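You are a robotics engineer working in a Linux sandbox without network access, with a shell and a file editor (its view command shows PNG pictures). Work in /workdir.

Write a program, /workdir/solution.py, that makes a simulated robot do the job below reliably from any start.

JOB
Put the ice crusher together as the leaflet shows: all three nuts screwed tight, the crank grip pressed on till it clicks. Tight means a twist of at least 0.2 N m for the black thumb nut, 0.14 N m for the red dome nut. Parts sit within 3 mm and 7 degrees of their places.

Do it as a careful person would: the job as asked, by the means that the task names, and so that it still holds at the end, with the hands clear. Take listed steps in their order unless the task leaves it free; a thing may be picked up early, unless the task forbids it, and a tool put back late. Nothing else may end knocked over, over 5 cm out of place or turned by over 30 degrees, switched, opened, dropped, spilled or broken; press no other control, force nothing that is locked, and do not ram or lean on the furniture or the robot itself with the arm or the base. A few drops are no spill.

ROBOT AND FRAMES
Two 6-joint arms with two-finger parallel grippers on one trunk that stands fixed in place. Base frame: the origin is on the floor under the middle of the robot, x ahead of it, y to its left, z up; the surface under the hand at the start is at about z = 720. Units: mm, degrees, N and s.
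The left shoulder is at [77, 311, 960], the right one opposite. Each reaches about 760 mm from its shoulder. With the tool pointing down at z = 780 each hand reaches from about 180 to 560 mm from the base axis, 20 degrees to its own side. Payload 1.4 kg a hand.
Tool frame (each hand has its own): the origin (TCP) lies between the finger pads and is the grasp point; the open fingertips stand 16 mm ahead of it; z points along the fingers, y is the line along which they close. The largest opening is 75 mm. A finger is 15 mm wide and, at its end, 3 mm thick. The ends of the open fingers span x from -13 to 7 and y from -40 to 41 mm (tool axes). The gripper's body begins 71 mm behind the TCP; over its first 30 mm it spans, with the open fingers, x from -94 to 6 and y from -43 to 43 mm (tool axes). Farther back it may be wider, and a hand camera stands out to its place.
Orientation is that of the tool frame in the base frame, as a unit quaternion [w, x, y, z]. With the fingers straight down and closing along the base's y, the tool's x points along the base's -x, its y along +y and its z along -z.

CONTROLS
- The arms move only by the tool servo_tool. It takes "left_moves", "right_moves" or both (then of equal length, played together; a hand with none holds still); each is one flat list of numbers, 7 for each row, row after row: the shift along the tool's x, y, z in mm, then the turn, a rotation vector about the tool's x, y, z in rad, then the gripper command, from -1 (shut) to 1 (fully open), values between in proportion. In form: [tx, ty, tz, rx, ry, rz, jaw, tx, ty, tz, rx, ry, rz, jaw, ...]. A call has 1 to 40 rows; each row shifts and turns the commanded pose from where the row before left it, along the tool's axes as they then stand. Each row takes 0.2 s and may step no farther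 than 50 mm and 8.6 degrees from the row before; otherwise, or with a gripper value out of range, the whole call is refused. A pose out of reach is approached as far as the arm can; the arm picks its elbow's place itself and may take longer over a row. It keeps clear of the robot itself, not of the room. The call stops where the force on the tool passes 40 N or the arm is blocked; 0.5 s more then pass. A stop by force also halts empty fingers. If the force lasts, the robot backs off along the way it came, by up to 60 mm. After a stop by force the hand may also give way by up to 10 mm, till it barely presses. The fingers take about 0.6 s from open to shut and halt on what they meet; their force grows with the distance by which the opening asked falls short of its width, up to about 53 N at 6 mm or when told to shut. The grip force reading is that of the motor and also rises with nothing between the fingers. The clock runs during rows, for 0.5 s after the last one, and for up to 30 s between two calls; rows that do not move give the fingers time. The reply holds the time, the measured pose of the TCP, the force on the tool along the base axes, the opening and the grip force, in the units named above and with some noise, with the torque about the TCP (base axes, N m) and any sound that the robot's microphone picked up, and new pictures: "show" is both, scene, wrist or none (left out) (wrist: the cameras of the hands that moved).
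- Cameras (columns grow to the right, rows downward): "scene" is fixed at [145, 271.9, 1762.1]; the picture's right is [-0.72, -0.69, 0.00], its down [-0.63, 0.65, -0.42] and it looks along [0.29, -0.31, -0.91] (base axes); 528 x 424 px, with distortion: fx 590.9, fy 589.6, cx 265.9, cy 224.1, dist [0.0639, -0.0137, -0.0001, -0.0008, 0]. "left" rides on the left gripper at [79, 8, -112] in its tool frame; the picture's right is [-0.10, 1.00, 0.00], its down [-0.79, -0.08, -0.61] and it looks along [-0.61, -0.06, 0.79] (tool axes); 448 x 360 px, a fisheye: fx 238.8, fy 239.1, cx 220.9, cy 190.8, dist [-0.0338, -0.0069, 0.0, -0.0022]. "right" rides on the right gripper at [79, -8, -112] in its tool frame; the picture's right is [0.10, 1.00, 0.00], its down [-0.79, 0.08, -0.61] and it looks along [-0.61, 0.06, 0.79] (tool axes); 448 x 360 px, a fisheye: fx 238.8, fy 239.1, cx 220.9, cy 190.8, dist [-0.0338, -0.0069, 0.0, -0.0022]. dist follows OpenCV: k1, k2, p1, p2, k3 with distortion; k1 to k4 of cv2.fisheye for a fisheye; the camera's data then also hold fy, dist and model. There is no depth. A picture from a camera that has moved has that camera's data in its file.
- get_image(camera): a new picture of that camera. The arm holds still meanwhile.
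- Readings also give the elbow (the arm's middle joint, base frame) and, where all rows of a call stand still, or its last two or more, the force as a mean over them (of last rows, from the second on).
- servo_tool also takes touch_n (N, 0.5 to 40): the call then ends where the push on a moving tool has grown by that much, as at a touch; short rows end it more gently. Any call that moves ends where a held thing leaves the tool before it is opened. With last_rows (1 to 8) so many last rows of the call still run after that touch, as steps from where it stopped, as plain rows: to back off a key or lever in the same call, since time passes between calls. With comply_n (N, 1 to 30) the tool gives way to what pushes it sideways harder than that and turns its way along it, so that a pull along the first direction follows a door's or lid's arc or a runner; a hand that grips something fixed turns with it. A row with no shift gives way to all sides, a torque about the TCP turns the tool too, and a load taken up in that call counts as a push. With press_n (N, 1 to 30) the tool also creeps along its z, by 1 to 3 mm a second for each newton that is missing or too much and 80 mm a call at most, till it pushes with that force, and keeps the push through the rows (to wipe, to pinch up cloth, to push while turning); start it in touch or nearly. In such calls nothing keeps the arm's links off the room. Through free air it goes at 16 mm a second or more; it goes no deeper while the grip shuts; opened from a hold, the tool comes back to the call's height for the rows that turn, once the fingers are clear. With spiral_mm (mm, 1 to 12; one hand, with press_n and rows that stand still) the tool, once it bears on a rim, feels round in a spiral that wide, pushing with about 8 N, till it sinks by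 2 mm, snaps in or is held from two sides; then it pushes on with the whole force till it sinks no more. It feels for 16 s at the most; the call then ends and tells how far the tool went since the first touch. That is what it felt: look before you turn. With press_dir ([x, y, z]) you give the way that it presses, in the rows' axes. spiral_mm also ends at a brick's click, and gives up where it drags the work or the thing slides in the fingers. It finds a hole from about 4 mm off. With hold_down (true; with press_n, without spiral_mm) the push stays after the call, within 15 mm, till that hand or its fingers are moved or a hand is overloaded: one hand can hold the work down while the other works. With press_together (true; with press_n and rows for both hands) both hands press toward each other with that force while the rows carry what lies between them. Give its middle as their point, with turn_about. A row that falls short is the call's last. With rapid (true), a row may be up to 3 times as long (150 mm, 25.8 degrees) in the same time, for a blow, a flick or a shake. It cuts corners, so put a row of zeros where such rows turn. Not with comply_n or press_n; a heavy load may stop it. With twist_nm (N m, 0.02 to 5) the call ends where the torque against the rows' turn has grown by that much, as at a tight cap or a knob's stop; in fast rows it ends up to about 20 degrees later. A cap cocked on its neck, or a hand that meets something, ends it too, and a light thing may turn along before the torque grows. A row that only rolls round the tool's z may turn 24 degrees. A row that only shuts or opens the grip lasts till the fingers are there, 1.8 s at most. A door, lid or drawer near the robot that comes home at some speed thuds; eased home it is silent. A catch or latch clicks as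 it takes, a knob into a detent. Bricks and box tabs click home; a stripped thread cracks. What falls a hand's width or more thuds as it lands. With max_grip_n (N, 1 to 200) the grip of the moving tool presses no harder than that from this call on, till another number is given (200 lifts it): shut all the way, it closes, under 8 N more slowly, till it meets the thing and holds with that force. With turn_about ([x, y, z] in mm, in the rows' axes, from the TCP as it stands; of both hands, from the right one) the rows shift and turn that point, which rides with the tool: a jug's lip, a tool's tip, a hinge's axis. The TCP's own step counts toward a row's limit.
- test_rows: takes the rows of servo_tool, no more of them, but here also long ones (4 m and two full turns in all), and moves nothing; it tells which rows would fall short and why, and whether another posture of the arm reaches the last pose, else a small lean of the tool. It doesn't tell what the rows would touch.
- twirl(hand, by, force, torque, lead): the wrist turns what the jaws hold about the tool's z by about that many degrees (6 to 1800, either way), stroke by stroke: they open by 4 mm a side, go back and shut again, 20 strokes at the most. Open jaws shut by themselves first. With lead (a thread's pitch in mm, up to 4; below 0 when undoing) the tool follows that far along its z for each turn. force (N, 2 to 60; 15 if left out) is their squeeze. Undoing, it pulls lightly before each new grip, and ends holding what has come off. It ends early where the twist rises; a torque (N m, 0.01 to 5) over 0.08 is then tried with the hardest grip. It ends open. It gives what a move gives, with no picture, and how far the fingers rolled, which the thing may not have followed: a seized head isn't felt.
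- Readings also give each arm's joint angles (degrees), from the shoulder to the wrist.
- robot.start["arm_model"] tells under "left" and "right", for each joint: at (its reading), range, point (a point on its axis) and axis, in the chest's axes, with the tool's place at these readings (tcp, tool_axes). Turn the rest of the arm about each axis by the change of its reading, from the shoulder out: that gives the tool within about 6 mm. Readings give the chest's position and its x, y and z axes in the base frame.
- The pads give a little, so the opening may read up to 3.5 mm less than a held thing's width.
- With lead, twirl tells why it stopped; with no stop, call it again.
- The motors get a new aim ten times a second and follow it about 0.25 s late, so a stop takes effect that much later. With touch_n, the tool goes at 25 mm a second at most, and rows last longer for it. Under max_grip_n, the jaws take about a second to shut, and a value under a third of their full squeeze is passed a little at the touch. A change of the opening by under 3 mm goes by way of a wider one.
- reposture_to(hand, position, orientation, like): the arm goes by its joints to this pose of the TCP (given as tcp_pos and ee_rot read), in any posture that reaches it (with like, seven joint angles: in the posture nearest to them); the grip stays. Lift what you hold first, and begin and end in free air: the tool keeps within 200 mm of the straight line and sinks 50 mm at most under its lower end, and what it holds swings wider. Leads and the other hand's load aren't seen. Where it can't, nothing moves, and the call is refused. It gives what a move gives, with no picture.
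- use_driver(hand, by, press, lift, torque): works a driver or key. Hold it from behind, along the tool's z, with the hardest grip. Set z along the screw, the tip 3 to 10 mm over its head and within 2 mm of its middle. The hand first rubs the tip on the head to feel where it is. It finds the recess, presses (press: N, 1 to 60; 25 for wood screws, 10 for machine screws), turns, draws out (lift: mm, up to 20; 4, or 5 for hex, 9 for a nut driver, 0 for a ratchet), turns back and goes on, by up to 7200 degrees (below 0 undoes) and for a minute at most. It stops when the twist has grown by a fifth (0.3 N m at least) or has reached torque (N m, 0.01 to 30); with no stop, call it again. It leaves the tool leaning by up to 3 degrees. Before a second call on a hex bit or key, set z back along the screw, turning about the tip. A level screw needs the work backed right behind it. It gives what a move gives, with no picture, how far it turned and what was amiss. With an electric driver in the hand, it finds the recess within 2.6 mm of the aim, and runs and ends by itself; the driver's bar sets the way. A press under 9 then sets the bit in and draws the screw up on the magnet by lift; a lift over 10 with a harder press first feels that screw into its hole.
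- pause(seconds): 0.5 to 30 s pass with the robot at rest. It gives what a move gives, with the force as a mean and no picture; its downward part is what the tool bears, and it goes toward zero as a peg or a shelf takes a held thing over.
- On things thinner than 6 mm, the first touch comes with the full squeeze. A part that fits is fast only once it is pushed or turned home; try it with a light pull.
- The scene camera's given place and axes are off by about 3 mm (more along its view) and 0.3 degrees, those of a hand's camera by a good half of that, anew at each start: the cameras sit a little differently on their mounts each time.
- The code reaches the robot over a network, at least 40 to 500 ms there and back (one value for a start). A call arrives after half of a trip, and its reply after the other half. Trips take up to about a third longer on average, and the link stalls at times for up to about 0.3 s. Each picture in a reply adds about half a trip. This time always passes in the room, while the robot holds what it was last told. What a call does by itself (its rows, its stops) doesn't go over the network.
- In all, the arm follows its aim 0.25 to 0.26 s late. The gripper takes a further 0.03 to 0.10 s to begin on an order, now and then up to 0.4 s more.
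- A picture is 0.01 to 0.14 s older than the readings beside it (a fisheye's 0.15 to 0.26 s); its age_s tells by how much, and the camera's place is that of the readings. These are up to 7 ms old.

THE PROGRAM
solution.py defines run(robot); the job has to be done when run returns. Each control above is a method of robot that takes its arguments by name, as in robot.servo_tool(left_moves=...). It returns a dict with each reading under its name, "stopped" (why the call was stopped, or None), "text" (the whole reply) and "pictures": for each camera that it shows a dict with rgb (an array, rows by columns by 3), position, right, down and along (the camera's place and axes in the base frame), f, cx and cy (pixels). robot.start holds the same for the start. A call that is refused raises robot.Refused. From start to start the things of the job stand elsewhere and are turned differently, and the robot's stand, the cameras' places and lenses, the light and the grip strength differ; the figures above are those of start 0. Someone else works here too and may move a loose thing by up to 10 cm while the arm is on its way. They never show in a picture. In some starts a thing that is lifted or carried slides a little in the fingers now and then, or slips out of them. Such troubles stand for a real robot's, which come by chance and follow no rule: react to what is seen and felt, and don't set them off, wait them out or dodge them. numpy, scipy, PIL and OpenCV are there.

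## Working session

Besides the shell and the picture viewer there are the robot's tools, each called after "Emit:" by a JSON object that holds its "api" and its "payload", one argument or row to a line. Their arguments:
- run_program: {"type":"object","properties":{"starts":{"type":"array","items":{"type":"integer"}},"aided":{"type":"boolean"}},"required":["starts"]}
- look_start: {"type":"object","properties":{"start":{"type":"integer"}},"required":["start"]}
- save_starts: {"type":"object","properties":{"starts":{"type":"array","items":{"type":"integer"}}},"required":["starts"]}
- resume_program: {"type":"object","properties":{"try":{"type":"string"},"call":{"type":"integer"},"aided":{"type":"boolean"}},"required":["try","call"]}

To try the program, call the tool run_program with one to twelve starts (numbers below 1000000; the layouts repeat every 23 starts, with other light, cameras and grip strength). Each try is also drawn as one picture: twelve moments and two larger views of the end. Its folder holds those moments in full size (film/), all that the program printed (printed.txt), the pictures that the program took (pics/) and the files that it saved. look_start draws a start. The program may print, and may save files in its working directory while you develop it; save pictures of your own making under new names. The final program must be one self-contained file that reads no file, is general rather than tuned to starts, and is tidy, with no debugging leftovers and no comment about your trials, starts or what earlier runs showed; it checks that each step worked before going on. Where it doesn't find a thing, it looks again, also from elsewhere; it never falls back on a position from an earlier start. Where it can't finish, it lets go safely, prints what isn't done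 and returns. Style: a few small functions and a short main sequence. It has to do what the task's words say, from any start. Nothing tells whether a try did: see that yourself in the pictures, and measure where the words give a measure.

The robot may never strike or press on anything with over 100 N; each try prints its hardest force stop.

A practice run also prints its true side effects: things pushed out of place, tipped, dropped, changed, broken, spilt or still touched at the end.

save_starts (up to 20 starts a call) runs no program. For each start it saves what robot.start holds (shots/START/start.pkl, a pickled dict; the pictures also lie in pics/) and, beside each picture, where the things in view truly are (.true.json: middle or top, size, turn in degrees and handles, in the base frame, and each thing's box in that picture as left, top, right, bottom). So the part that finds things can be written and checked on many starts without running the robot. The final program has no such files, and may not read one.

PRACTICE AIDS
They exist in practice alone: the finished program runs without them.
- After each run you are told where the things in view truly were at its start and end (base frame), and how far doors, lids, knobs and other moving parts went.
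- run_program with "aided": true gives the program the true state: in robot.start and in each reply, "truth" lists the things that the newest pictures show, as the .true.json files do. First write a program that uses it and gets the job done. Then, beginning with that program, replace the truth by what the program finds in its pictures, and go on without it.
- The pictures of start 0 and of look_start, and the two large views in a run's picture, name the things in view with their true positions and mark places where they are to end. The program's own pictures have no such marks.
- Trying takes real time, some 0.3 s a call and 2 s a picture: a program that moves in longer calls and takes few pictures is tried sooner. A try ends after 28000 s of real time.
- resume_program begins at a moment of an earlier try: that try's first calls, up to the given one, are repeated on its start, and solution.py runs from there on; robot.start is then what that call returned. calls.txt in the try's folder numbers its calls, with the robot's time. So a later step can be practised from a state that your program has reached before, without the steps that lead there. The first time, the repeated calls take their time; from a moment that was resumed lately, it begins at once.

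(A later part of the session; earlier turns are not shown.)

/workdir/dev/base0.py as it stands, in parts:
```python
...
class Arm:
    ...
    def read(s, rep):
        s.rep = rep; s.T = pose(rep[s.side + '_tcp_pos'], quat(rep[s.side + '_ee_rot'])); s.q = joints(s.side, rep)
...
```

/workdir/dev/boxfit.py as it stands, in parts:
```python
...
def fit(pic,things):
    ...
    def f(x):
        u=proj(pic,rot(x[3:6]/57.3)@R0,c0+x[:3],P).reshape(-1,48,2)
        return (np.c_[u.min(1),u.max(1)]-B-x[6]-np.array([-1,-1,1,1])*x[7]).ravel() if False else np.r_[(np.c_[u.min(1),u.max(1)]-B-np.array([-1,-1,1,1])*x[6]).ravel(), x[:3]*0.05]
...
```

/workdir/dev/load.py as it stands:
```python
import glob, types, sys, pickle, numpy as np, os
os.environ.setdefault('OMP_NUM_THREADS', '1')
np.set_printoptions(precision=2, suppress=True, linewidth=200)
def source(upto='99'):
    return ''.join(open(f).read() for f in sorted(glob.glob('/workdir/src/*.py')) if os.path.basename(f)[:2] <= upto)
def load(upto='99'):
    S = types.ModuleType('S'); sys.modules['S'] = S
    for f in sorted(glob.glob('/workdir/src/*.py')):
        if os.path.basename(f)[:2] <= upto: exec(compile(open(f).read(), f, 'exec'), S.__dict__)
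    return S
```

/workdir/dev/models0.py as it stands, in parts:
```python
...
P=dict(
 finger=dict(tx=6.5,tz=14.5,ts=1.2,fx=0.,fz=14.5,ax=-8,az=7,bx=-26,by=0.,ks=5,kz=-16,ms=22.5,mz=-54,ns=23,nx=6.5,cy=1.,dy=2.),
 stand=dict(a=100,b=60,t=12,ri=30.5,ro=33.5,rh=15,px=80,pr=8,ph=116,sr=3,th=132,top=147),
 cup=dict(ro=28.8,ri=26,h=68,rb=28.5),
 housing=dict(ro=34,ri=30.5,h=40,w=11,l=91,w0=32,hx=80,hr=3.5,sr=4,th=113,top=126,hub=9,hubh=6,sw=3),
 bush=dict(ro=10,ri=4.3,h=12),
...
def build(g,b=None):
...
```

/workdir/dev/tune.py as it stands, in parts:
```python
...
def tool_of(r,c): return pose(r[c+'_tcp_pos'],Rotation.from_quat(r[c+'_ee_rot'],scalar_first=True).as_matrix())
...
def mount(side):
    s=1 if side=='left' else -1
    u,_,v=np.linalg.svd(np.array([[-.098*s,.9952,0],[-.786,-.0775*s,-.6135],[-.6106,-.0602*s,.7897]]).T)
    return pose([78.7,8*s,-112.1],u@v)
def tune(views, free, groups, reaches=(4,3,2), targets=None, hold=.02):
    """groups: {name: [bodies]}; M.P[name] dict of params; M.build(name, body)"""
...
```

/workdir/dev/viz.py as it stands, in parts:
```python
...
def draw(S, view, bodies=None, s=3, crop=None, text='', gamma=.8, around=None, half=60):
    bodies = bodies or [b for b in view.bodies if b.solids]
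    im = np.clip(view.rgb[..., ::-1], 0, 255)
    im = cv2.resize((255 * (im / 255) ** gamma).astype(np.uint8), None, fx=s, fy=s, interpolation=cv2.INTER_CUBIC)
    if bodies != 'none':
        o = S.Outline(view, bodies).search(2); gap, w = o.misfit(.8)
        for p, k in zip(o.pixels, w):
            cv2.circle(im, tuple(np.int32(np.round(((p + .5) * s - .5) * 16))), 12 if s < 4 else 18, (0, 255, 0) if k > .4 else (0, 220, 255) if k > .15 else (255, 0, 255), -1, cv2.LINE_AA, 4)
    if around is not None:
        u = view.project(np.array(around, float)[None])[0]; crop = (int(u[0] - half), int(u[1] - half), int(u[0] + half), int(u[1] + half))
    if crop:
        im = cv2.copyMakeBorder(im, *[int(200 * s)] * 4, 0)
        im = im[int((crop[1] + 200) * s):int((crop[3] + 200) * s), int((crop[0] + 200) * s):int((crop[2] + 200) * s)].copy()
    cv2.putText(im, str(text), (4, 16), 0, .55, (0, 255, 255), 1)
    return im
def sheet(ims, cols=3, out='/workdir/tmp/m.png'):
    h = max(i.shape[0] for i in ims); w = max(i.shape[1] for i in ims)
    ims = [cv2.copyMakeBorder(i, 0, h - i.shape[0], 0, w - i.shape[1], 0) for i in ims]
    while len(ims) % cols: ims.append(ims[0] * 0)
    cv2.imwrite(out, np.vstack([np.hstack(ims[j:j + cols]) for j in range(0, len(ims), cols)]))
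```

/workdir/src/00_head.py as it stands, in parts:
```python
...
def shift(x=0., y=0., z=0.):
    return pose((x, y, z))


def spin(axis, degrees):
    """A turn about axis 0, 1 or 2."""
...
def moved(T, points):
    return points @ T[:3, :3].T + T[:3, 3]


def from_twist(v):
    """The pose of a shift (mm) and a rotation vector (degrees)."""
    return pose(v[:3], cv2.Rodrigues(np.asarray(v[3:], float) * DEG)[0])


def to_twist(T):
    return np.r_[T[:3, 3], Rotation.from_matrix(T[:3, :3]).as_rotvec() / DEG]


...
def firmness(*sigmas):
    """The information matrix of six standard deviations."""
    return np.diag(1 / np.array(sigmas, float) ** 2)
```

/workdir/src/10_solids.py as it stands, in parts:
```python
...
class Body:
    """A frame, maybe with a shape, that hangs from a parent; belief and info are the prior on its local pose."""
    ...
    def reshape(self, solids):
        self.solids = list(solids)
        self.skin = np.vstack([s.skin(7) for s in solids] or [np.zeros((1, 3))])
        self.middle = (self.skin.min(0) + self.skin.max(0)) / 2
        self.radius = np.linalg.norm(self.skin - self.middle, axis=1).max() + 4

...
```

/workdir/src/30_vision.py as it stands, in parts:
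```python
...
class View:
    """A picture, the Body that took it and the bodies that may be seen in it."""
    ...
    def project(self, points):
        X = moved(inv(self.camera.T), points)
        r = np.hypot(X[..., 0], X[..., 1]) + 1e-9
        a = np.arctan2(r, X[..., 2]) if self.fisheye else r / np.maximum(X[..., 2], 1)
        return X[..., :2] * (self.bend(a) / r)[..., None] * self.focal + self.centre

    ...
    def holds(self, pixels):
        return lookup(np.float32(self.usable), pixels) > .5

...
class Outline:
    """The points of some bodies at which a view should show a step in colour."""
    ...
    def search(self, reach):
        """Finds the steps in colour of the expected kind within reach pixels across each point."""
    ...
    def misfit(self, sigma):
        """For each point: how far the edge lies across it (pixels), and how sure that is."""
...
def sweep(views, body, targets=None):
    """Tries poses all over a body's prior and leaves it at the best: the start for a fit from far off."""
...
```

View /workdir/tmp/m.png

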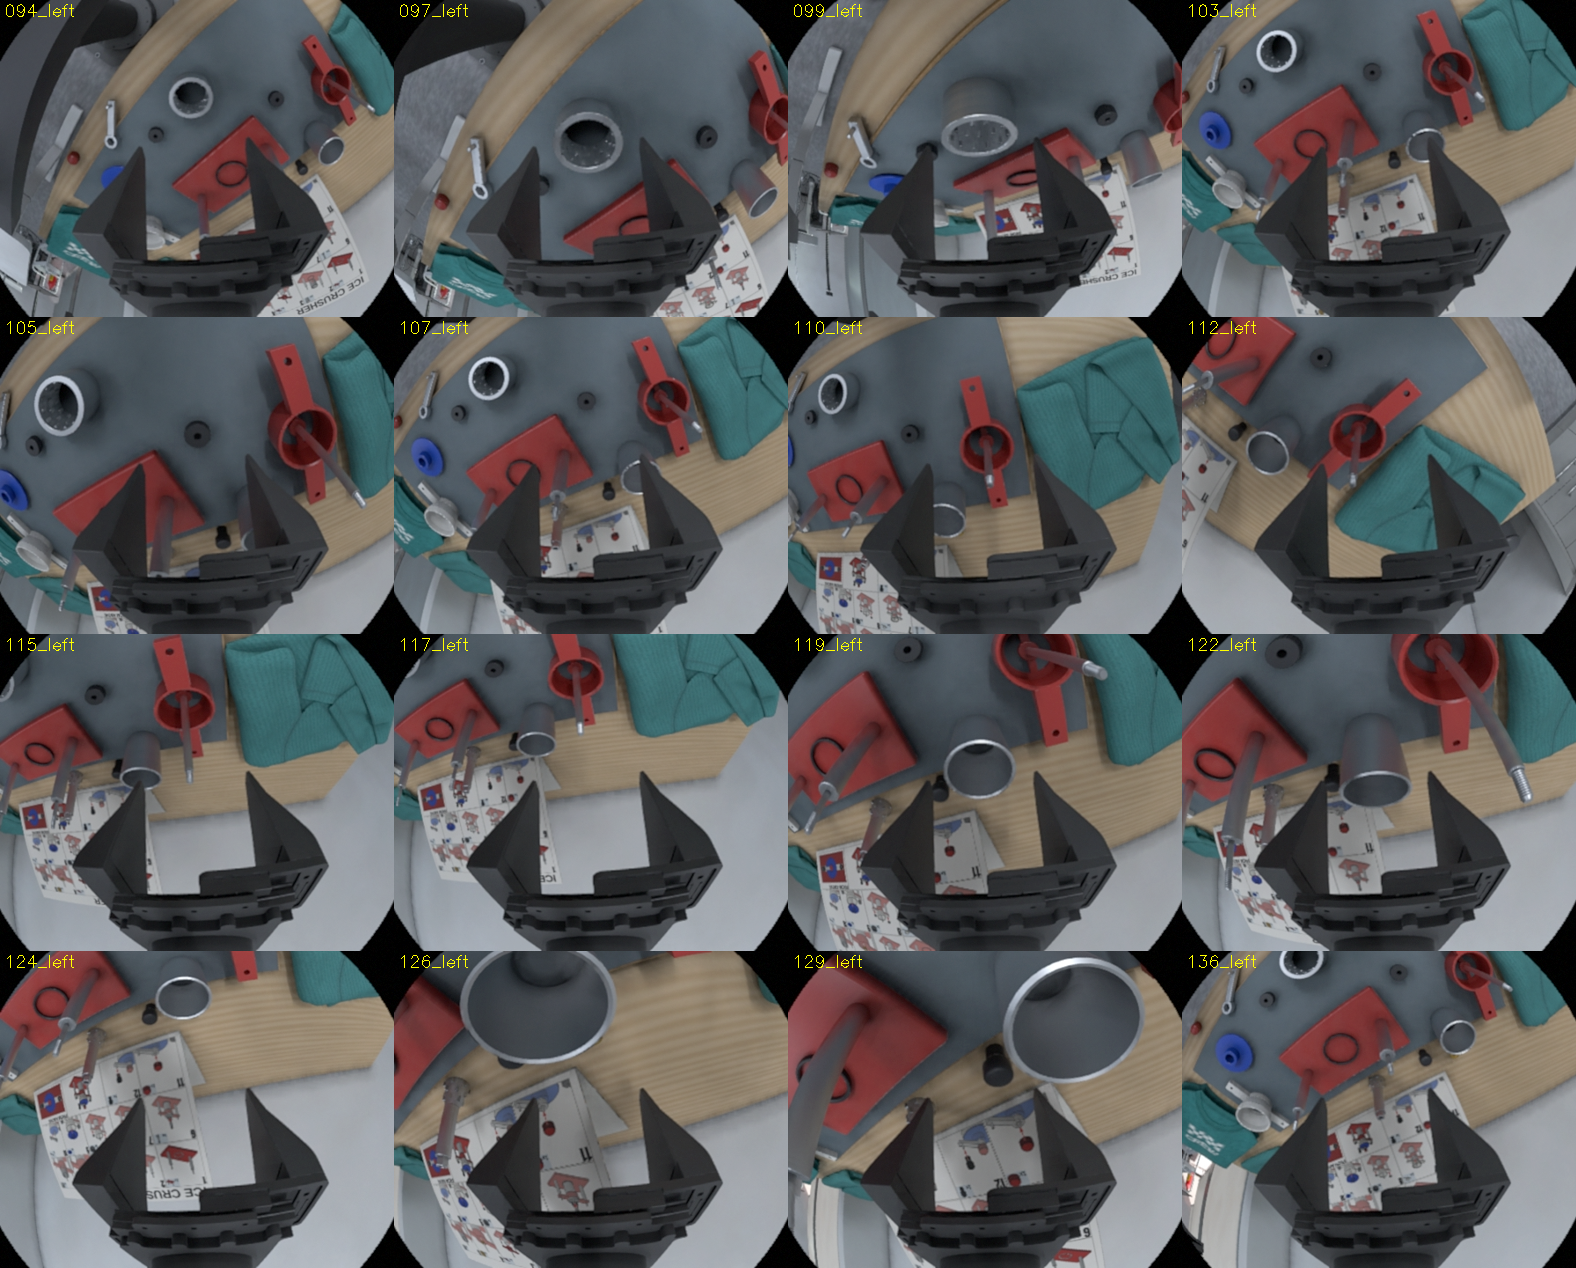

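View /workdir/tmp/m2.png

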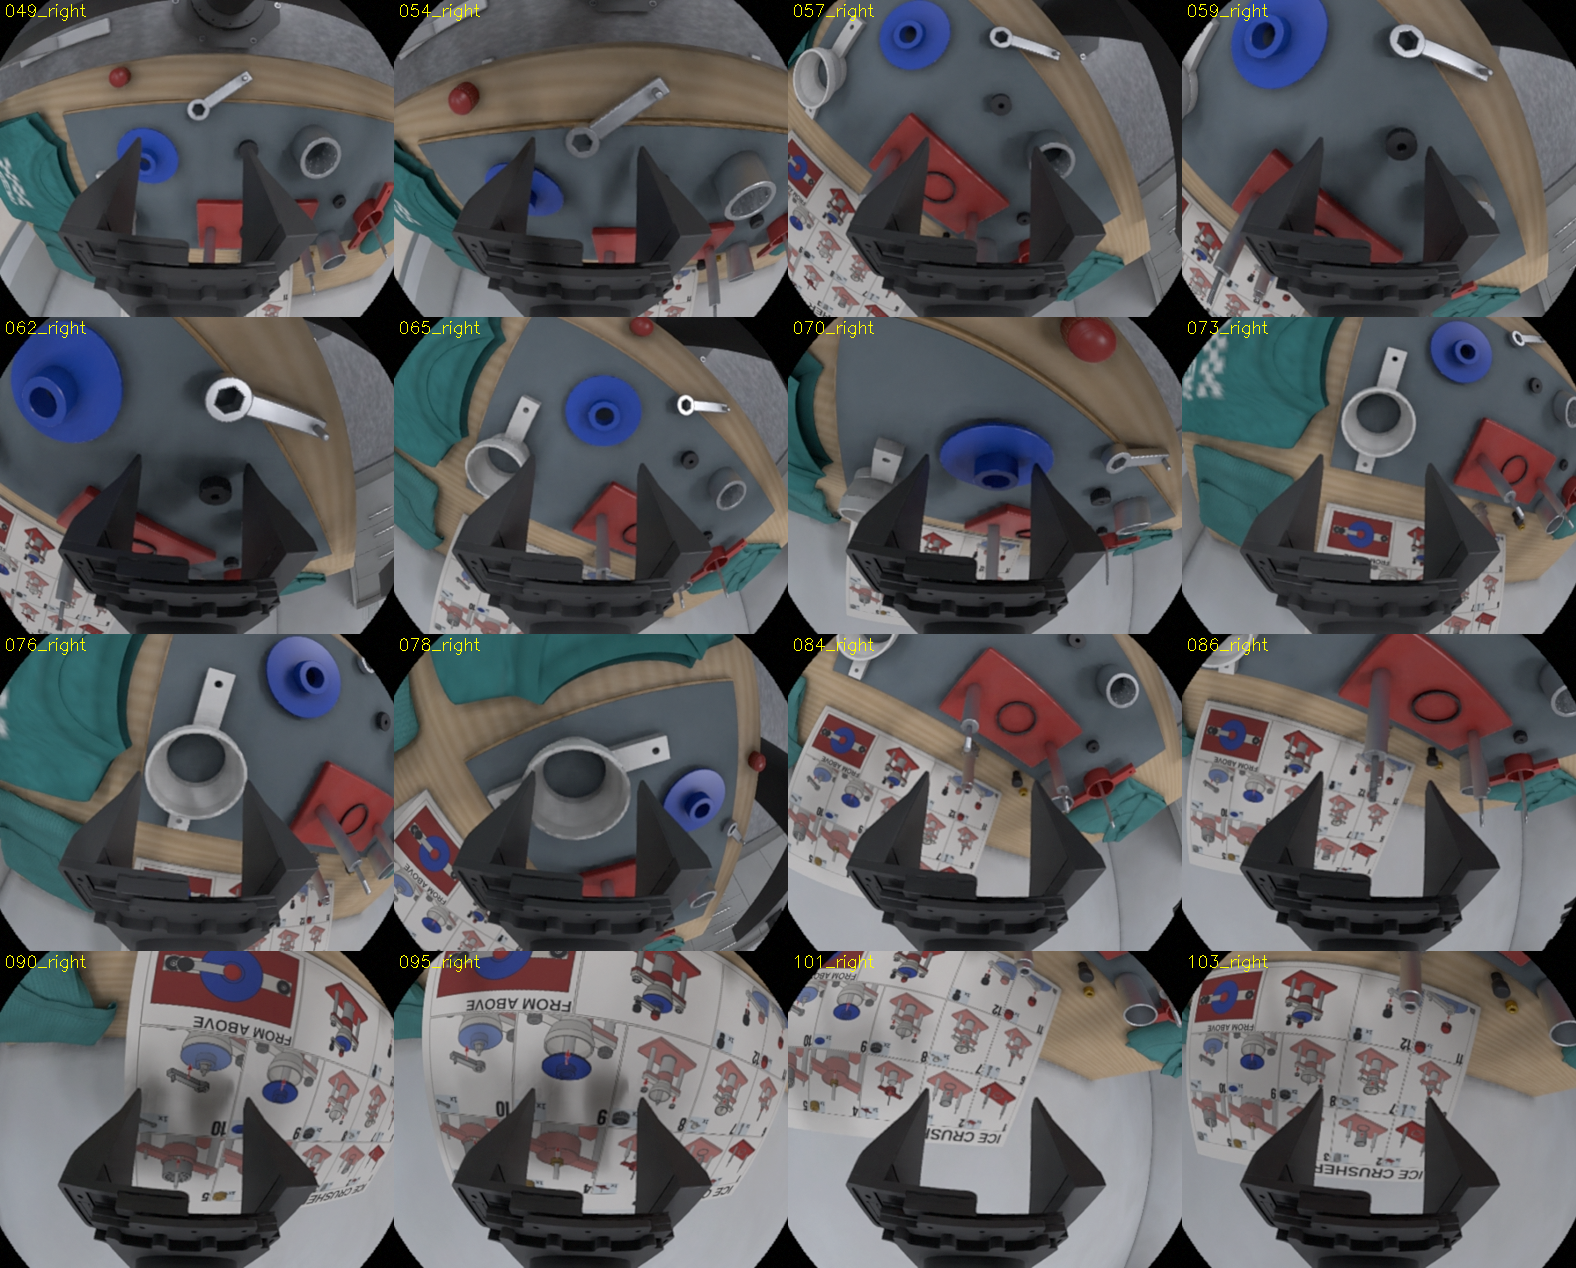

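```bash
cd /workdir; sed -i 's/^ finger=.*/ finger=dict(tx=7.2,tz=14.3,ts=.7,fx=.4,fz=13.,ax=-9.3,az=9.6,bx=-27,by=.4,ks=6.5,kz=-17,ms=21.6,mz=-54.7,ns=24.3,nx=7.9,cy=1.8,dy=2.),/' dev/models0.py
cat > dev/t_world.py <<'E'
from tune import *
NAMES={'crusher stand':'stand','steel catch cup':'cup','red mill housing':'housing','brass bush':'bush','toothed ring':'ring','toothed rotor':'rotor','white hopper':'hopper','blue hopper lid':'lid','crank arm':'crank','black thumb nut':'nut','red dome nut':'dome','black crank grip':'grip','crusher parts board':'board'}
def world0():
    W={}
    for t in json.load(open('/workdir/shots/0/pics/000_scene.true.json'))['things']:
        g=NAMES.get(t['name'])
        if not g: continue
        T=shift(*t['centre'][:2],t['foot_top_z'][0])@spin(2,t['yaw']); info=firmness(.3,.3,.01,.01,.01,.3)
        if g=='crank': T=shift(*t['centre'])@spin(2,t['yaw'])@spin(1,14)@shift(-28.5,0,-11); info=firmness(1,1,1,3,2,1)
        b=Body(g,local=T,info=info); b.reshape(M.build(g,b)); W[g+('2' if g in W else '')]=b
    return W
def fingers(width,parent):
    fs=[]
    for s in (-1,1):
        b=Body('f',local=shift(y=s*width/2),parent=parent); b.sign=s; b.reshape(M.build('finger',b)); fs.append(b)
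    return fs+[Body('palm',[box('hand',(-94,8),(-70,70),(-100,-63))],parent=parent)]
OFF=dict(left=(.7,-.4,-2.2),right=(0,1,-.8))
def views0(W):
    V=[]
    for run,lo,hi in (('004',0,999),('005',40,104)):
        L=pickle.load(open(f'/workdir/runs/{run}_start0/log.pkl','rb'))
        files=sorted(glob.glob(f'/workdir/runs/{run}_start0/pics/*.png'))
        for i,r in enumerate(L):
            if r['tag']!='pic': continue
            for c,p in r['pictures'].items():
                if c=='scene': continue
                name=[f for f in files if f.endswith(c+'.png') and np.array_equal(cv2.imread(f)[...,::-1],p['rgb'])][0].split('/')[-1][:3]
                if not lo<=int(name)<=hi: continue
                hand=Body('hand',local=tool_of(r,c),info=firmness(5,5,5,3.5,3.5,3.5))
                cam=Body('cam',local=shift(*OFF[c])@mount(c),parent=hand)
                v=View(p,cam,list(W.values())+fingers(r[c+'_width'],hand)); v.hand,v.side,v.name,v.r=hand,c,run[2]+'_'+name+c[0],r; V.append(v)
    return V
if __name__=='__main__':
    W=world0(); V=views0(W); print(len(V))
    out={}
    for v in V:
        t=time.time(); sweep([v],v.hand,list(W.values())); t1=time.time(); a=to_twist(inv(v.hand.belief)@v.hand.local)
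        fit([v],[v.hand],list(W.values()),(10,5,3)); t2=time.time()
        o=Outline(v,list(W.values())).search(2).misfit(.8)[1]
        print(v.name,a,to_twist(inv(v.hand.belief)@v.hand.local),'%.2f %d'%(o.mean(),len(o)),'%.2f %.2f'%(t1-t,t2-t1)); out[v.name]=v.hand.local
    pickle.dump(out,open('/workdir/tmp/hands0.pkl','wb'))
E
cd dev; python3 t_world.py
```

```text
67
4_022r [ 3.07 -3.29  1.73  3.76  4.94  3.47] [  2.42 -13.4   -6.5    1.1    6.6    1.74] 0.51 400 0.24 0.23
4_024r [  2.81 -11.12   3.15   3.42   3.73   3.01] [  2.09 -12.4    4.28   4.11   5.21   3.05] 0.42 208 0.50 0.20
4_027r [ 4.39 -9.22  2.57  2.84  2.27  1.88] [  6.64 -14.76   1.63   1.77   3.51   1.32] 0.42 293 0.27 0.22
4_030r [ 5.84 -3.85  0.77  2.18  8.42  4.11] [ 16.87 -12.04   2.19   0.42   4.9    1.96] 0.44 832 0.33 0.29
4_033r [ 5.86 -4.43  0.41  2.47  7.81  3.66] [ 16.34 -13.18   4.45   0.83   4.33   2.26] 0.43 822 0.30 0.20
4_035r [ 7.06 -4.49  0.57  0.87  8.55  3.98] [ 23.62 -12.49  -5.17  -2.86   3.13   0.69] 0.42 653 0.20 0.19
4_038r [ 3.46 -1.91  0.55  2.51  5.63  2.03] [ 10.74 -12.4    1.1    0.66   4.01   1.75] 0.52 949 0.16 0.20
4_041r [  3.23 -10.6    1.08   1.66   6.4    3.81] [ 10.12 -14.14   6.78   1.99   4.01   2.04] 0.42 710 0.21 0.20
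4_043r [ 6.95 -6.33  1.16  2.51  7.32  3.25] [ 12.8  -14.72   7.41   1.36   4.54   2.02] 0.37 660 0.40 0.19
4_047r [ 2.82 -2.11  0.91  3.14  4.66  2.24] [ 0.74 -9.57 -3.52  0.82  6.08  2.1 ] 0.58 749 0.13 0.20
4_049r [ 3.19 -2.86  0.86  2.79  3.02  2.91] [ 1.37 -9.88 -4.43  0.51  5.72  1.95] 0.54 694 0.32 0.17
4_051r [ 3.96 -2.88  2.17  4.    5.73  1.18] [  6.9  -12.28   3.13   0.79   5.09   0.62] 0.39 1003 0.28 0.22
4_055r [ 2.63 -1.05  1.26  2.18  4.79  1.65] [ 4.17 -7.72  3.37  0.8   4.24  0.95] 0.47 1227 0.17 0.23
4_057r [ 5.71 -6.52 -1.83  1.16  2.63  1.07] [ 2.66 -7.63  0.08  0.69  4.56  0.91] 0.45 984 0.30 0.22
4_060r [ 8.44  1.02  2.15 -0.8   6.    2.14] [10.92 -3.11  1.33 -3.09  5.15  1.75] 0.40 802 0.21 0.21
4_062r [10.65  1.43  2.93 -0.99  4.07  1.32] [10.18 -0.56  2.51 -2.27  4.24  2.31] 0.36 1246 0.52 0.31
4_066r [ 2.41 -1.65  0.76  3.25  5.49  1.02] [ 10.16 -10.35   4.32   0.89   3.58   1.36] 0.41 1265 0.19 0.25
4_068r [ 2.95 -2.11  0.59  3.11  4.75  2.07] [  7.18 -11.05   3.74   0.7    3.78   1.1 ] 0.47 1096 0.29 0.24
4_070r [ 3.47 -1.38  1.18  1.98  6.22  2.64] [ 12.6  -11.39   7.12   0.32   3.79   1.43] 0.37 1214 0.21 0.23
4_075r [ 3.95  1.3   0.46  2.83  2.53 -2.37] [ 9.21 -3.2   6.97  1.51  4.78  0.07] 0.22 378 0.18 0.17
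4_077r [ 4.09  0.23  1.07  2.44  2.48 -3.39] [13.07 -4.21  8.86  0.75  3.49  0.59] 0.26 511 0.16 0.17
4_080r [ 7.43 -0.63  2.83  4.68  1.27 -4.73] [10.29 -9.89  7.36  3.15  4.82 -0.78] 0.19 416 0.43 0.17
4_082r [ 9.67 -4.76  6.    4.68  3.89 -0.75] [ 10.84 -10.66  10.91   1.06   3.76  -0.2 ] 0.26 719 0.80 0.21
4_086r [ 1.37  3.13 -0.18 -5.88  2.32 -0.12] [-1.65 12.91  4.09 -3.06  2.74  1.36] 0.03 731 0.15 0.19
4_088r [-1.18 -4.46 -1.11  3.7  -0.26  0.68] [ -4.81 -13.12   3.98   1.21   2.28   1.26] 0.28 1139 0.45 0.22
4_094l [-0.37  1.01 -0.43 -2.94 -0.37  1.15] [-1.82 -0.81 -0.83 -2.86  0.12  0.58] 0.44 1096 0.19 0.21
4_097l [ 0.52  1.4   0.1  -2.96  0.83  1.05] [-0.66  0.48 -1.65 -2.78  1.49  0.59] 0.40 811 0.27 0.22
4_099l [-0.11  1.19 -0.08 -2.5   0.07  1.24] [-1.49  0.64  0.08 -2.37  0.23  0.41] 0.39 1113 0.42 0.21
4_103l [-0.56  0.86 -0.02 -2.14 -0.84  0.82] [ 0.14  0.06 -1.2  -2.35 -0.33  0.71] 0.41 1639 0.19 0.22
4_105l [ 0.06  1.01  0.13 -1.95  0.24  0.77] [ 0.59  0.08 -1.59 -2.28  0.26  0.78] 0.38 1347 0.53 0.22
4_107l [ 0.3   0.66  0.28 -1.67  0.58  0.39] [ 0.76 -0.39 -0.34 -2.45 -0.23  0.63] 0.41 1565 0.30 0.21
4_110l [-0.69  1.08  0.18 -2.94 -1.15  0.87] [ 0.66  0.49 -1.83 -2.72 -0.55  0.32] 0.37 1183 0.23 0.21
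4_112l [-0.35  0.75  0.23 -1.15 -0.56  0.01] [ 3.18 -0.79 -0.3  -1.41 -2.37 -0.1 ] 0.33 974 0.28 0.17
4_115l [-1.29  1.51  0.2  -2.43 -1.58  1.09] [-0.93  0.91 -2.   -2.73 -0.52  0.88] 0.31 1062 0.26 0.18
4_117l [-0.05  0.88  0.39 -2.01 -0.15  0.37] [ 0.39  1.41 -0.98 -2.22 -0.45  0.57] 0.31 1044 0.14 0.18
4_119l [ 1.91  1.6   0.94 -2.24  0.92  1.07] [ 3.95  0.39 -0.8  -2.89 -0.1   0.42] 0.31 1246 0.43 0.19
4_122l [-0.43  1.93  0.27 -1.72 -0.03  0.69] [ 0.13  0.9   0.25 -3.05 -0.28  0.21] 0.27 1369 0.77 0.20
4_124l [ 0.37  0.73  0.32 -1.4   0.24  1.08] [ 3.39  0.16 -0.88 -2.17 -0.97  0.49] 0.30 800 0.14 0.14
4_126l [ 1.33 -2.16  0.91 -3.83  1.06  0.37] [-0.53 -3.26 -0.94 -2.69 -1.51  0.79] 0.30 598 0.96 0.14
4_127l [ 1.71 -2.2   0.46 -2.73  0.96  0.45] [ 0.96 -3.91 -2.14 -2.72 -1.36  1.3 ] 0.30 624 1.24 0.14
4_129l [ 0.67 -2.69  1.36 -2.11  0.17  0.17] [-0.26 -3.51  1.87 -2.88 -1.33  1.6 ] 0.34 870 1.00 0.16
4_133l [ 0.  0. -0.  0.  0.  0.] [ 0.41  0.02 -0.43  0.24  0.27  0.14] 0.18 17 0.02 0.09
4_136l [ 0.2   1.05  0.17 -2.59  0.5   0.71] [ 1.58  0.04 -1.47 -2.63 -0.41  0.52] 0.41 1588 0.14 0.18
4_139l [ 0.17  1.14  0.14 -2.6   0.42  0.67] [ 0.7   0.88 -1.22 -2.55 -0.04  0.47] 0.40 1643 0.14 0.19
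4_141l [-0.43  1.4   0.07 -2.76 -0.46  0.73] [ 1.79 -0.25 -2.14 -2.75 -0.4   0.4 ] 0.36 1492 0.26 0.19
5_040l [ 0.51  0.49  0.01 -1.82  1.8   0.57] [ 3.71 -0.78 -2.47 -1.93  1.45  0.96] 0.47 507 0.06 0.13
5_049r [-0.73 -3.41  0.54  6.19 -0.12  2.7 ] [ -7.79 -13.33   6.13   3.07   1.63   1.48] 0.42 881 0.42 0.21
5_051r [ -2.51 -10.23  -1.54   6.28  -1.55   2.02] [ -8.58 -13.79   4.83   3.46   1.47   1.04] 0.45 705 0.48 0.21
5_054r [-1.4  -8.38 -0.48  5.36 -0.59  1.45] [ -8.91 -17.66   9.07   3.31   1.81   0.4 ] 0.42 751 0.45 0.23
5_057r [ 4.   -7.3   6.18  4.24  6.29  0.25] [  8.28 -14.12   2.73   1.65   4.98  -0.07] 0.49 1164 0.60 0.25
5_059r [  7.83 -10.22   2.69   2.     2.52   0.77] [  7.76 -14.29   2.58   0.93   5.46   1.31] 0.37 677 0.51 0.22
5_062r [10.12 -7.77  2.69  2.26  4.2  -2.37] [ 11.9  -13.58   4.74  -0.04   6.03   1.97] 0.28 727 0.66 0.23
5_065r [ 5.87 -6.1  -2.81  3.23  2.47  1.76] [  0.83 -13.11   1.06   0.9    4.63   1.5 ] 0.48 1012 0.30 0.25
5_067r [  6.66 -11.51   1.48   1.87   0.57   1.74] [  2.61 -12.57  -0.81   0.72   5.9    1.34] 0.43 882 0.51 0.37
5_070r [ 9.74 -3.65  5.09  2.9   4.41  2.09] [  8.17 -10.77   4.94   1.09   4.65   1.31] 0.31 1043 1.02 0.25
5_073r [ 2.94 -6.3  -1.78  0.41  3.65  1.19] [ 2.37 -3.52 -0.71  1.35  4.23  1.41] 0.44 1278 0.25 0.23
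5_076r [ 3.43 -5.62  1.21  1.42  2.52  1.74] [ 1.52 -4.47 -0.02  1.55  4.19  1.6 ] 0.36 1153 0.44 0.28
5_078r [ 8.71 -2.47  2.76 -2.55  3.9   0.96] [ 8.44 -3.1   2.79 -2.63  2.47  0.98] 0.38 848 0.50 0.26
5_080r [ 6.44  2.8   2.41 -1.79  3.36  3.52] [ 6.11  1.9   5.09 -2.41  2.97  3.17] 0.36 1228 0.52 0.26
5_084r [ 3.55 -1.37  1.29  3.67  6.17  3.53] [ 10.32 -12.36   4.77   1.47   4.63   2.77] 0.38 1297 0.16 0.22
5_086r [ 3.64 -6.69 -1.51  2.77  6.42  1.66] [11.21 -9.52 10.4   0.45  4.04  1.16] 0.28 1192 0.33 0.22
5_090r [ 0. -0. -0.  0.  0.  0.] [ 0.  0. -0.  0.  0.  0.] nan 0 0.03 0.10
5_092r [ 0.  0. -0.  0.  0.  0.] [ 5.74  0.4  -1.9   0.19  3.21  0.68] 0.23 18 0.03 0.11
5_095r [ 0.  0. -0.  0.  0.  0.] [ 0.  0. -0.  0.  0.  0.] nan 0 0.03 0.10
5_097r [ 2.24 -3.32  3.65  5.12 -2.48 -5.47] [ 6.98 -5.22  2.95  6.74  2.5  -2.6 ] 0.08 58 0.05 0.12
5_101r [ 1.81 -0.54 -0.18  3.54  5.41 -1.04] [12.47 -7.77  9.1   1.66  4.52  0.99] 0.34 291 0.06 0.17
5_103r [ 4.98 -1.61  1.44  4.3   2.36 -2.82] [ 10.57 -11.02   9.9    2.92   2.84  -0.02] 0.33 259 0.12 0.15/workdir/dev/t_world.py:40: RuntimeWarning: Mean of empty slice.
  print(v.name,a,to_twist(inv(v.hand.belief)@v.hand.local),'%.2f %d'%(o.mean(),len(o)),'%.2f %.2f'%(t1-t,t2-t1)); out[v.name]=v.hand.local
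numpy/_core/_methods.py:144: RuntimeWarning: invalid value encountered in scalar divide
  ret = ret.dtype.type(ret / rcount)
```

```bash
cd /workdir/dev; cat > t_geom.py <<'E'
from t_world import *
import os
def setup():
    if os.path.exists('/workdir/tmp/P.pkl'):
        for g,d in pickle.load(open('/workdir/tmp/P.pkl','rb')).items():
            for k,x in d.items():
                if k in M.P[g] and k not in M.RESET.get(g,'').split(): M.P[g][k]=x
    W=world0(); V=views0(W); H=pickle.load(open('/workdir/tmp/hands0.pkl','rb'))
    V=[v for v in V if v.name not in '4_133l 5_090r 5_092r 5_095r 5_097r'.split()]
    for v in V: v.hand.local=H[v.name]; v.hand.info=firmness(15,15,15,5,5,5)
    for k,b in W.items():
        if k in H: b.local=H[k]
    return W,V,H
def store(W,V,H):
    H.update({v.name:v.hand.local for v in V}); H.update({k:b.local for k,b in W.items()})
    pickle.dump(H,open('/workdir/tmp/hands0.pkl','wb')); pickle.dump(M.P,open('/workdir/tmp/P.pkl','wb'))
def show(W,V,k,n=6,s=None,out='/workdir/tmp/m.png',skip=0):
    b=W[k]; c=moved(b.T,b.middle)
    vs=sorted(V,key=lambda v:-len(Outline(v,[b]).points)/np.linalg.norm(v.camera.T[:3,3]-c)**.5)[skip:skip+n]; ims=[]
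    for v in vs:
        half=int(b.radius*239/np.linalg.norm(v.camera.T[:3,3]-c)*1.0+3); sc=132/half
        ims.append(viz.draw(S,v,[b],sc,around=c,half=half,text=v.name)[:264,:264])
    for v in vs:
        half=int(b.radius*239/np.linalg.norm(v.camera.T[:3,3]-c)*1.0+3); sc=132/half
        ims.append(viz.draw(S,v,'none',sc,around=c,half=half,text=v.name,gamma=.6)[:264,:264])
    return ims
if __name__=='__main__':
    W,V,H=setup()
    for v in V:
        if v.name=='4_086r':
            v.hand.local=v.hand.belief@from_twist([5,-12,4,1,3.5,1.3]); fit([v],[v.hand],list(W.values()),(10,5,3))
    for it in range(2):
        t=time.time()
        for k,b in W.items():
            if k=='nut2': continue
            bs=[b]+([W['nut2']] if k=='nut' else [])
            tune(V,bs,{k:bs},(4,2.5) if it==0 else (2.5,),bs)
        for v in V: fit([v],[v.hand],list(W.values()),(4,2))
        print(time.time()-t)
    store(W,V,H)
    for k,b in W.items(): print(k,to_twist(inv(b.belief)@b.local))
E
echo "RESET={}" >> models0.py; sed -i 's/^PH=0RESET={}/PH=0\nRESET={}/' models0.py; tail -3 models0.py; python3 t_geom.py
```

```text
    if g=='grip': return [Lathe('black',[(0,0),(p.r0,0),(p.r0,p.z0),(p.ro,p.z1),(p.ro,p.z2),(p.rt,p.h),(0,p.h)])]
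PH=0
RESET={}
stand a=99.3(0.0) b=59.4(0.0) t=13.0(0.0) ri=26.9(0.0) ro=29.6(0.0) rh=19.8(0.1) px=78.3(0.1) pr=8.9(0.0) ph=111.4(0.1) sr=2.7(0.1) th=132.8(0.1) top=145.0(0.2)
cup ro=28.9(0.0) ri=25.7(0.0) h=68.4(0.0) rb=25.2(0.4)
housing ro=34.1(0.1) ri=29.7(0.1) h=34.3(0.1) w=11.9(0.0) l=91.4(0.1) w0=23.3(0.2) hx=78.5(0.1) hr=3.2(0.1) sr=3.9(0.1) th=116.2(0.1) top=124.6(0.2) hub=9.9(0.1) hubh=6.4(0.4) sw=3.9(0.2)
bush ro=9.8(0.2) ri=3.7(0.3) h=11.0(0.2)
ring ro=29.4(0.0) ri=23.3(0.0) h=39.1(0.1)
rotor r0=16.2(0.1) z0=17.8(0.4) r1=9.5(0.1) z1=25.5(0.5) z2=87.6(0.1) af=14.7(0.2) h=97.9(0.1) ri=3.9(0.1)
hopper l=91.4(0.1) w=12.0(0.0) t=11.4(0.1) hx=78.4(0.1) hr=3.3(0.1) rn=34.1(0.1) ri=30.3(0.1) zn=11.3(0.1) zc=35.3(0.1) ro=42.7(0.0) rt=39.1(0.0) h=49.4(0.1)
lid ro=43.9(0.0) z0=4.3(0.2) z1=8.0(0.1) rh=16.7(0.1) ri=10.3(0.0) h=23.5(0.1)
crank ro=12.0(0.0) h=8.2(0.3) af=13.3(0.1) w=5.7(0.0) l=70.6(0.2) z0=-8.7(0.5) t=6.6(0.4) px=63.0(0.1) pr=2.4(0.1) top=20.1(0.4)
nut ro=12.5(0.0) ri=3.0(0.1) h=14.6(0.1) z0=4.8(0.2) rc=7.7(0.3)
dome ro=12.1(0.1) z0=14.0(0.2) r1=11.3(0.1) r2=7.7(0.4) h=20.0(1.4)
grip r0=7.4(0.1) z0=11.2(0.8) z1=19.3(0.4) ro=11.0(0.1) z2=30.6(0.2) rt=10.8(0.1) h=31.5(0.1)
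board a=298.8(0.1) b=147.6(0.0)
50.568567991256714
stand a=99.2(0.0) b=59.1(0.0) t=13.5(0.0) ri=27.0(0.0) ro=29.4(0.0) rh=20.6(0.1) px=78.3(0.0) pr=8.9(0.0) ph=111.5(0.1) sr=2.6(0.1) th=132.8(0.1) top=144.5(0.2)
cup ro=28.9(0.0) ri=25.7(0.0) h=68.4(0.0) rb=24.9(0.2)
housing ro=34.2(0.1) ri=29.7(0.1) h=33.7(0.1) w=12.1(0.0) l=91.4(0.1) w0=23.2(0.2) hx=78.5(0.1) hr=3.3(0.1) sr=4.0(0.1) th=116.2(0.1) top=124.0(0.2) hub=9.9(0.1) hubh=5.9(0.4) sw=4.1(0.2)
bush ro=9.9(0.2) ri=3.7(0.3) h=11.0(0.2)
ring ro=29.4(0.0) ri=23.3(0.0) h=38.9(0.0)
rotor r0=17.0(0.1) z0=17.1(0.4) r1=9.5(0.1) z1=25.1(0.5) z2=87.3(0.1) af=14.6(0.2) h=97.5(0.1) ri=4.1(0.1)
hopper l=91.4(0.1) w=12.1(0.0) t=11.3(0.1) hx=78.3(0.1) hr=3.3(0.1) rn=34.0(0.1) ri=30.3(0.1) zn=11.2(0.1) zc=35.4(0.1) ro=42.7(0.0) rt=39.0(0.0) h=49.2(0.1)
lid ro=44.0(0.0) z0=4.7(0.2) z1=8.6(0.1) rh=16.8(0.1) ri=10.3(0.0) h=23.6(0.1)
crank ro=12.2(0.0) h=9.1(0.3) af=13.4(0.1) w=5.8(0.0) l=70.8(0.1) z0=-9.2(0.5) t=7.8(0.3) px=63.0(0.1) pr=2.3(0.1) top=20.3(0.4)
nut ro=12.5(0.0) ri=3.1(0.0) h=14.4(0.1) z0=4.7(0.2) rc=7.6(0.3)
dome ro=12.2(0.0) z0=14.8(0.1) r1=11.8(0.1) r2=8.1(0.3) h=20.0(1.4)
grip r0=7.4(0.1) z0=10.9(0.7) z1=19.3(0.4) ro=11.1(0.1) z2=30.2(0.2) rt=10.8(0.1) h=31.0(0.1)
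board a=298.0(0.1) b=147.4(0.0)
34.39451360702515
stand [-0.03  0.14  0.01  0.01  0.01 -0.06]
cup [-0.14  0.29 -0.    0.    0.   -0.  ]
housing [ 0.29  1.29  0.    0.    0.   -0.07]
bush [ 0.11  0.17  0.   -0.   -0.   -0.  ]
ring [-0.56  0.06 -0.    0.    0.    0.  ]
rotor [ 0.44 -0.19 -0.    0.    0.   -0.  ]
hopper [-0.02 -0.34  0.01 -0.01  0.    0.07]
lid [ 0.62  0.    0.    0.   -0.   -0.  ]
crank [-0.35 -0.92 -2.2  -9.84 -6.34 -0.12]
nut [ 0.54 -0.41  0.    0.    0.   -0.  ]
nut2 [ 0.42  0.42 -0.   -0.   -0.   -0.  ]
dome [-0.33  1.2  -0.   -0.    0.    0.  ]
grip [-0.34 -0.19  0.   -0.    0.   -0.  ]
board [-0.34 -0.48 -0.01  0.    0.03 -0.03]
```

```bash
cd /workdir/dev; cat > t_show.py <<'E'
from t_geom import *
W,V,H=setup()
ims=[]
for k in sys.argv[1:]: ims+=show(W,V,k)
viz.sheet(ims,6)
E
python3 t_show.py stand housing cup
```

```text
Traceback (most recent call last):
  File "/workdir/dev/t_show.py", line 4, in <module>
    for k in sys.argv[1:]: ims+=show(W,V,k)
                                ~~~~^^^^^^^
  File "/workdir/dev/t_geom.py", line 22, in show
    ims.append(viz.draw(S,v,[b],sc,around=c,half=half,text=v.name)[:264,:264])
               ~~~~~~~~^^^^^^^^^^^^^^^^^^^^^^^^^^^^^^^^^^^^^^^^^^^
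  File "/workdir/dev/viz.py", line 15, in draw
    cv2.putText(im, str(text), (4, 16), 0, .55, (0, 255, 255), 1)
    ~~~~~~~~~~~^^^^^^^^^^^^^^^^^^^^^^^^^^^^^^^^^^^^^^^^^^^^^^^^^^
cv2.error: OpenCV(4.12.0) :-1: error: (-5:Bad argument) in function 'putText'
> Overload resolution failed:
>  - Layout of the output array img is incompatible with cv::Mat
>  - Expected Ptr<cv::UMat> for argument 'img'
```

View /workdir/tmp/m.png

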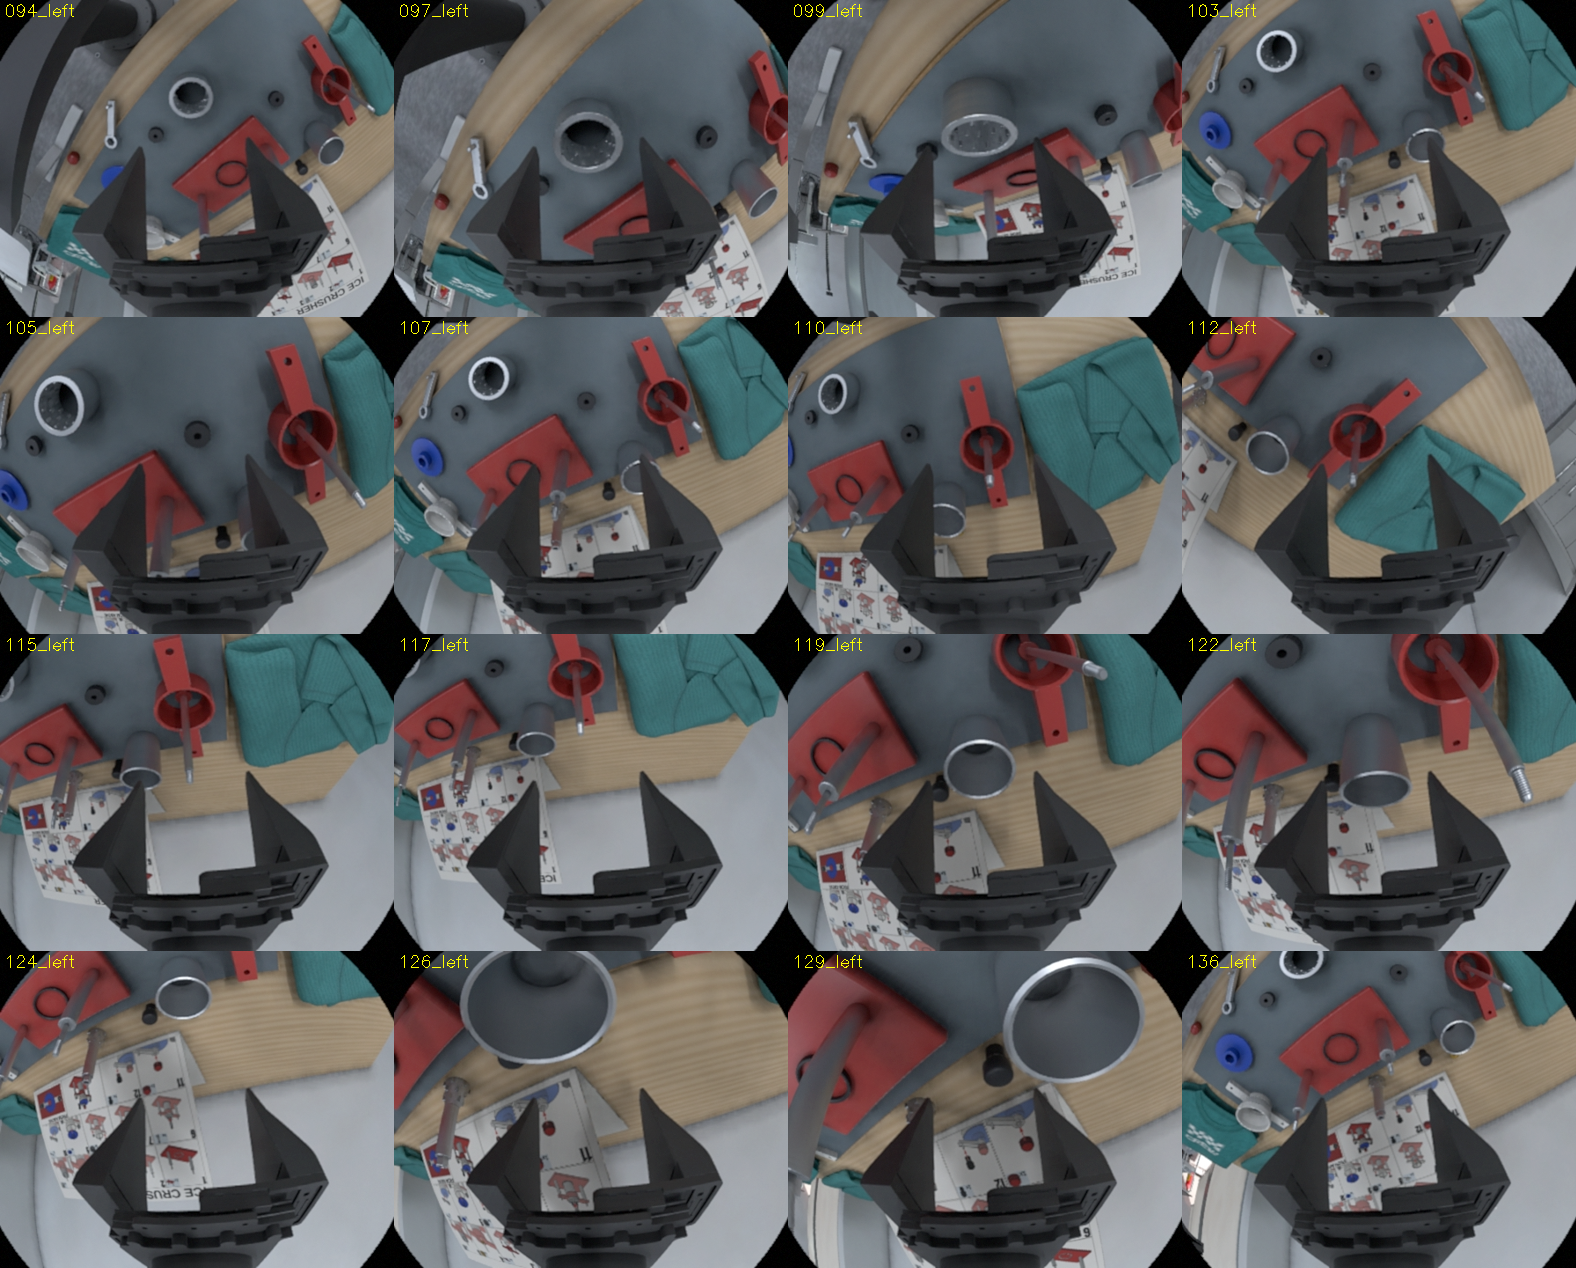

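```bash
cd /workdir/dev; rm -f ../tmp/m.png; python3 - <<'E'
s=open('t_geom.py').read()
s=s.replace("vs=sorted(V,key=","V=[v for v in V if v.holds(v.project(c[None]))[0]]\n    vs=sorted(V,key=")
open('t_geom.py','w').write(s)
s=open('viz.py').read()
s=s.replace("""        im = cv2.copyMakeBorder(im, *[int(200 * s)] * 4, 0)
        im = im[int((crop[1] + 200) * s):int((crop[3] + 200) * s), int((crop[0] + 200) * s):int((crop[2] + 200) * s)].copy()""","""        im = cv2.warpAffine(im, np.array([[1, 0, -round(crop[0] * s)], [0, 1, -round(crop[1] * s)]], float), (round((crop[2] - crop[0]) * s), round((crop[3] - crop[1]) * s)))""")
open('viz.py','w').write(s)
E
python3 t_show.py stand housing cup
```

```text
(no output)
```

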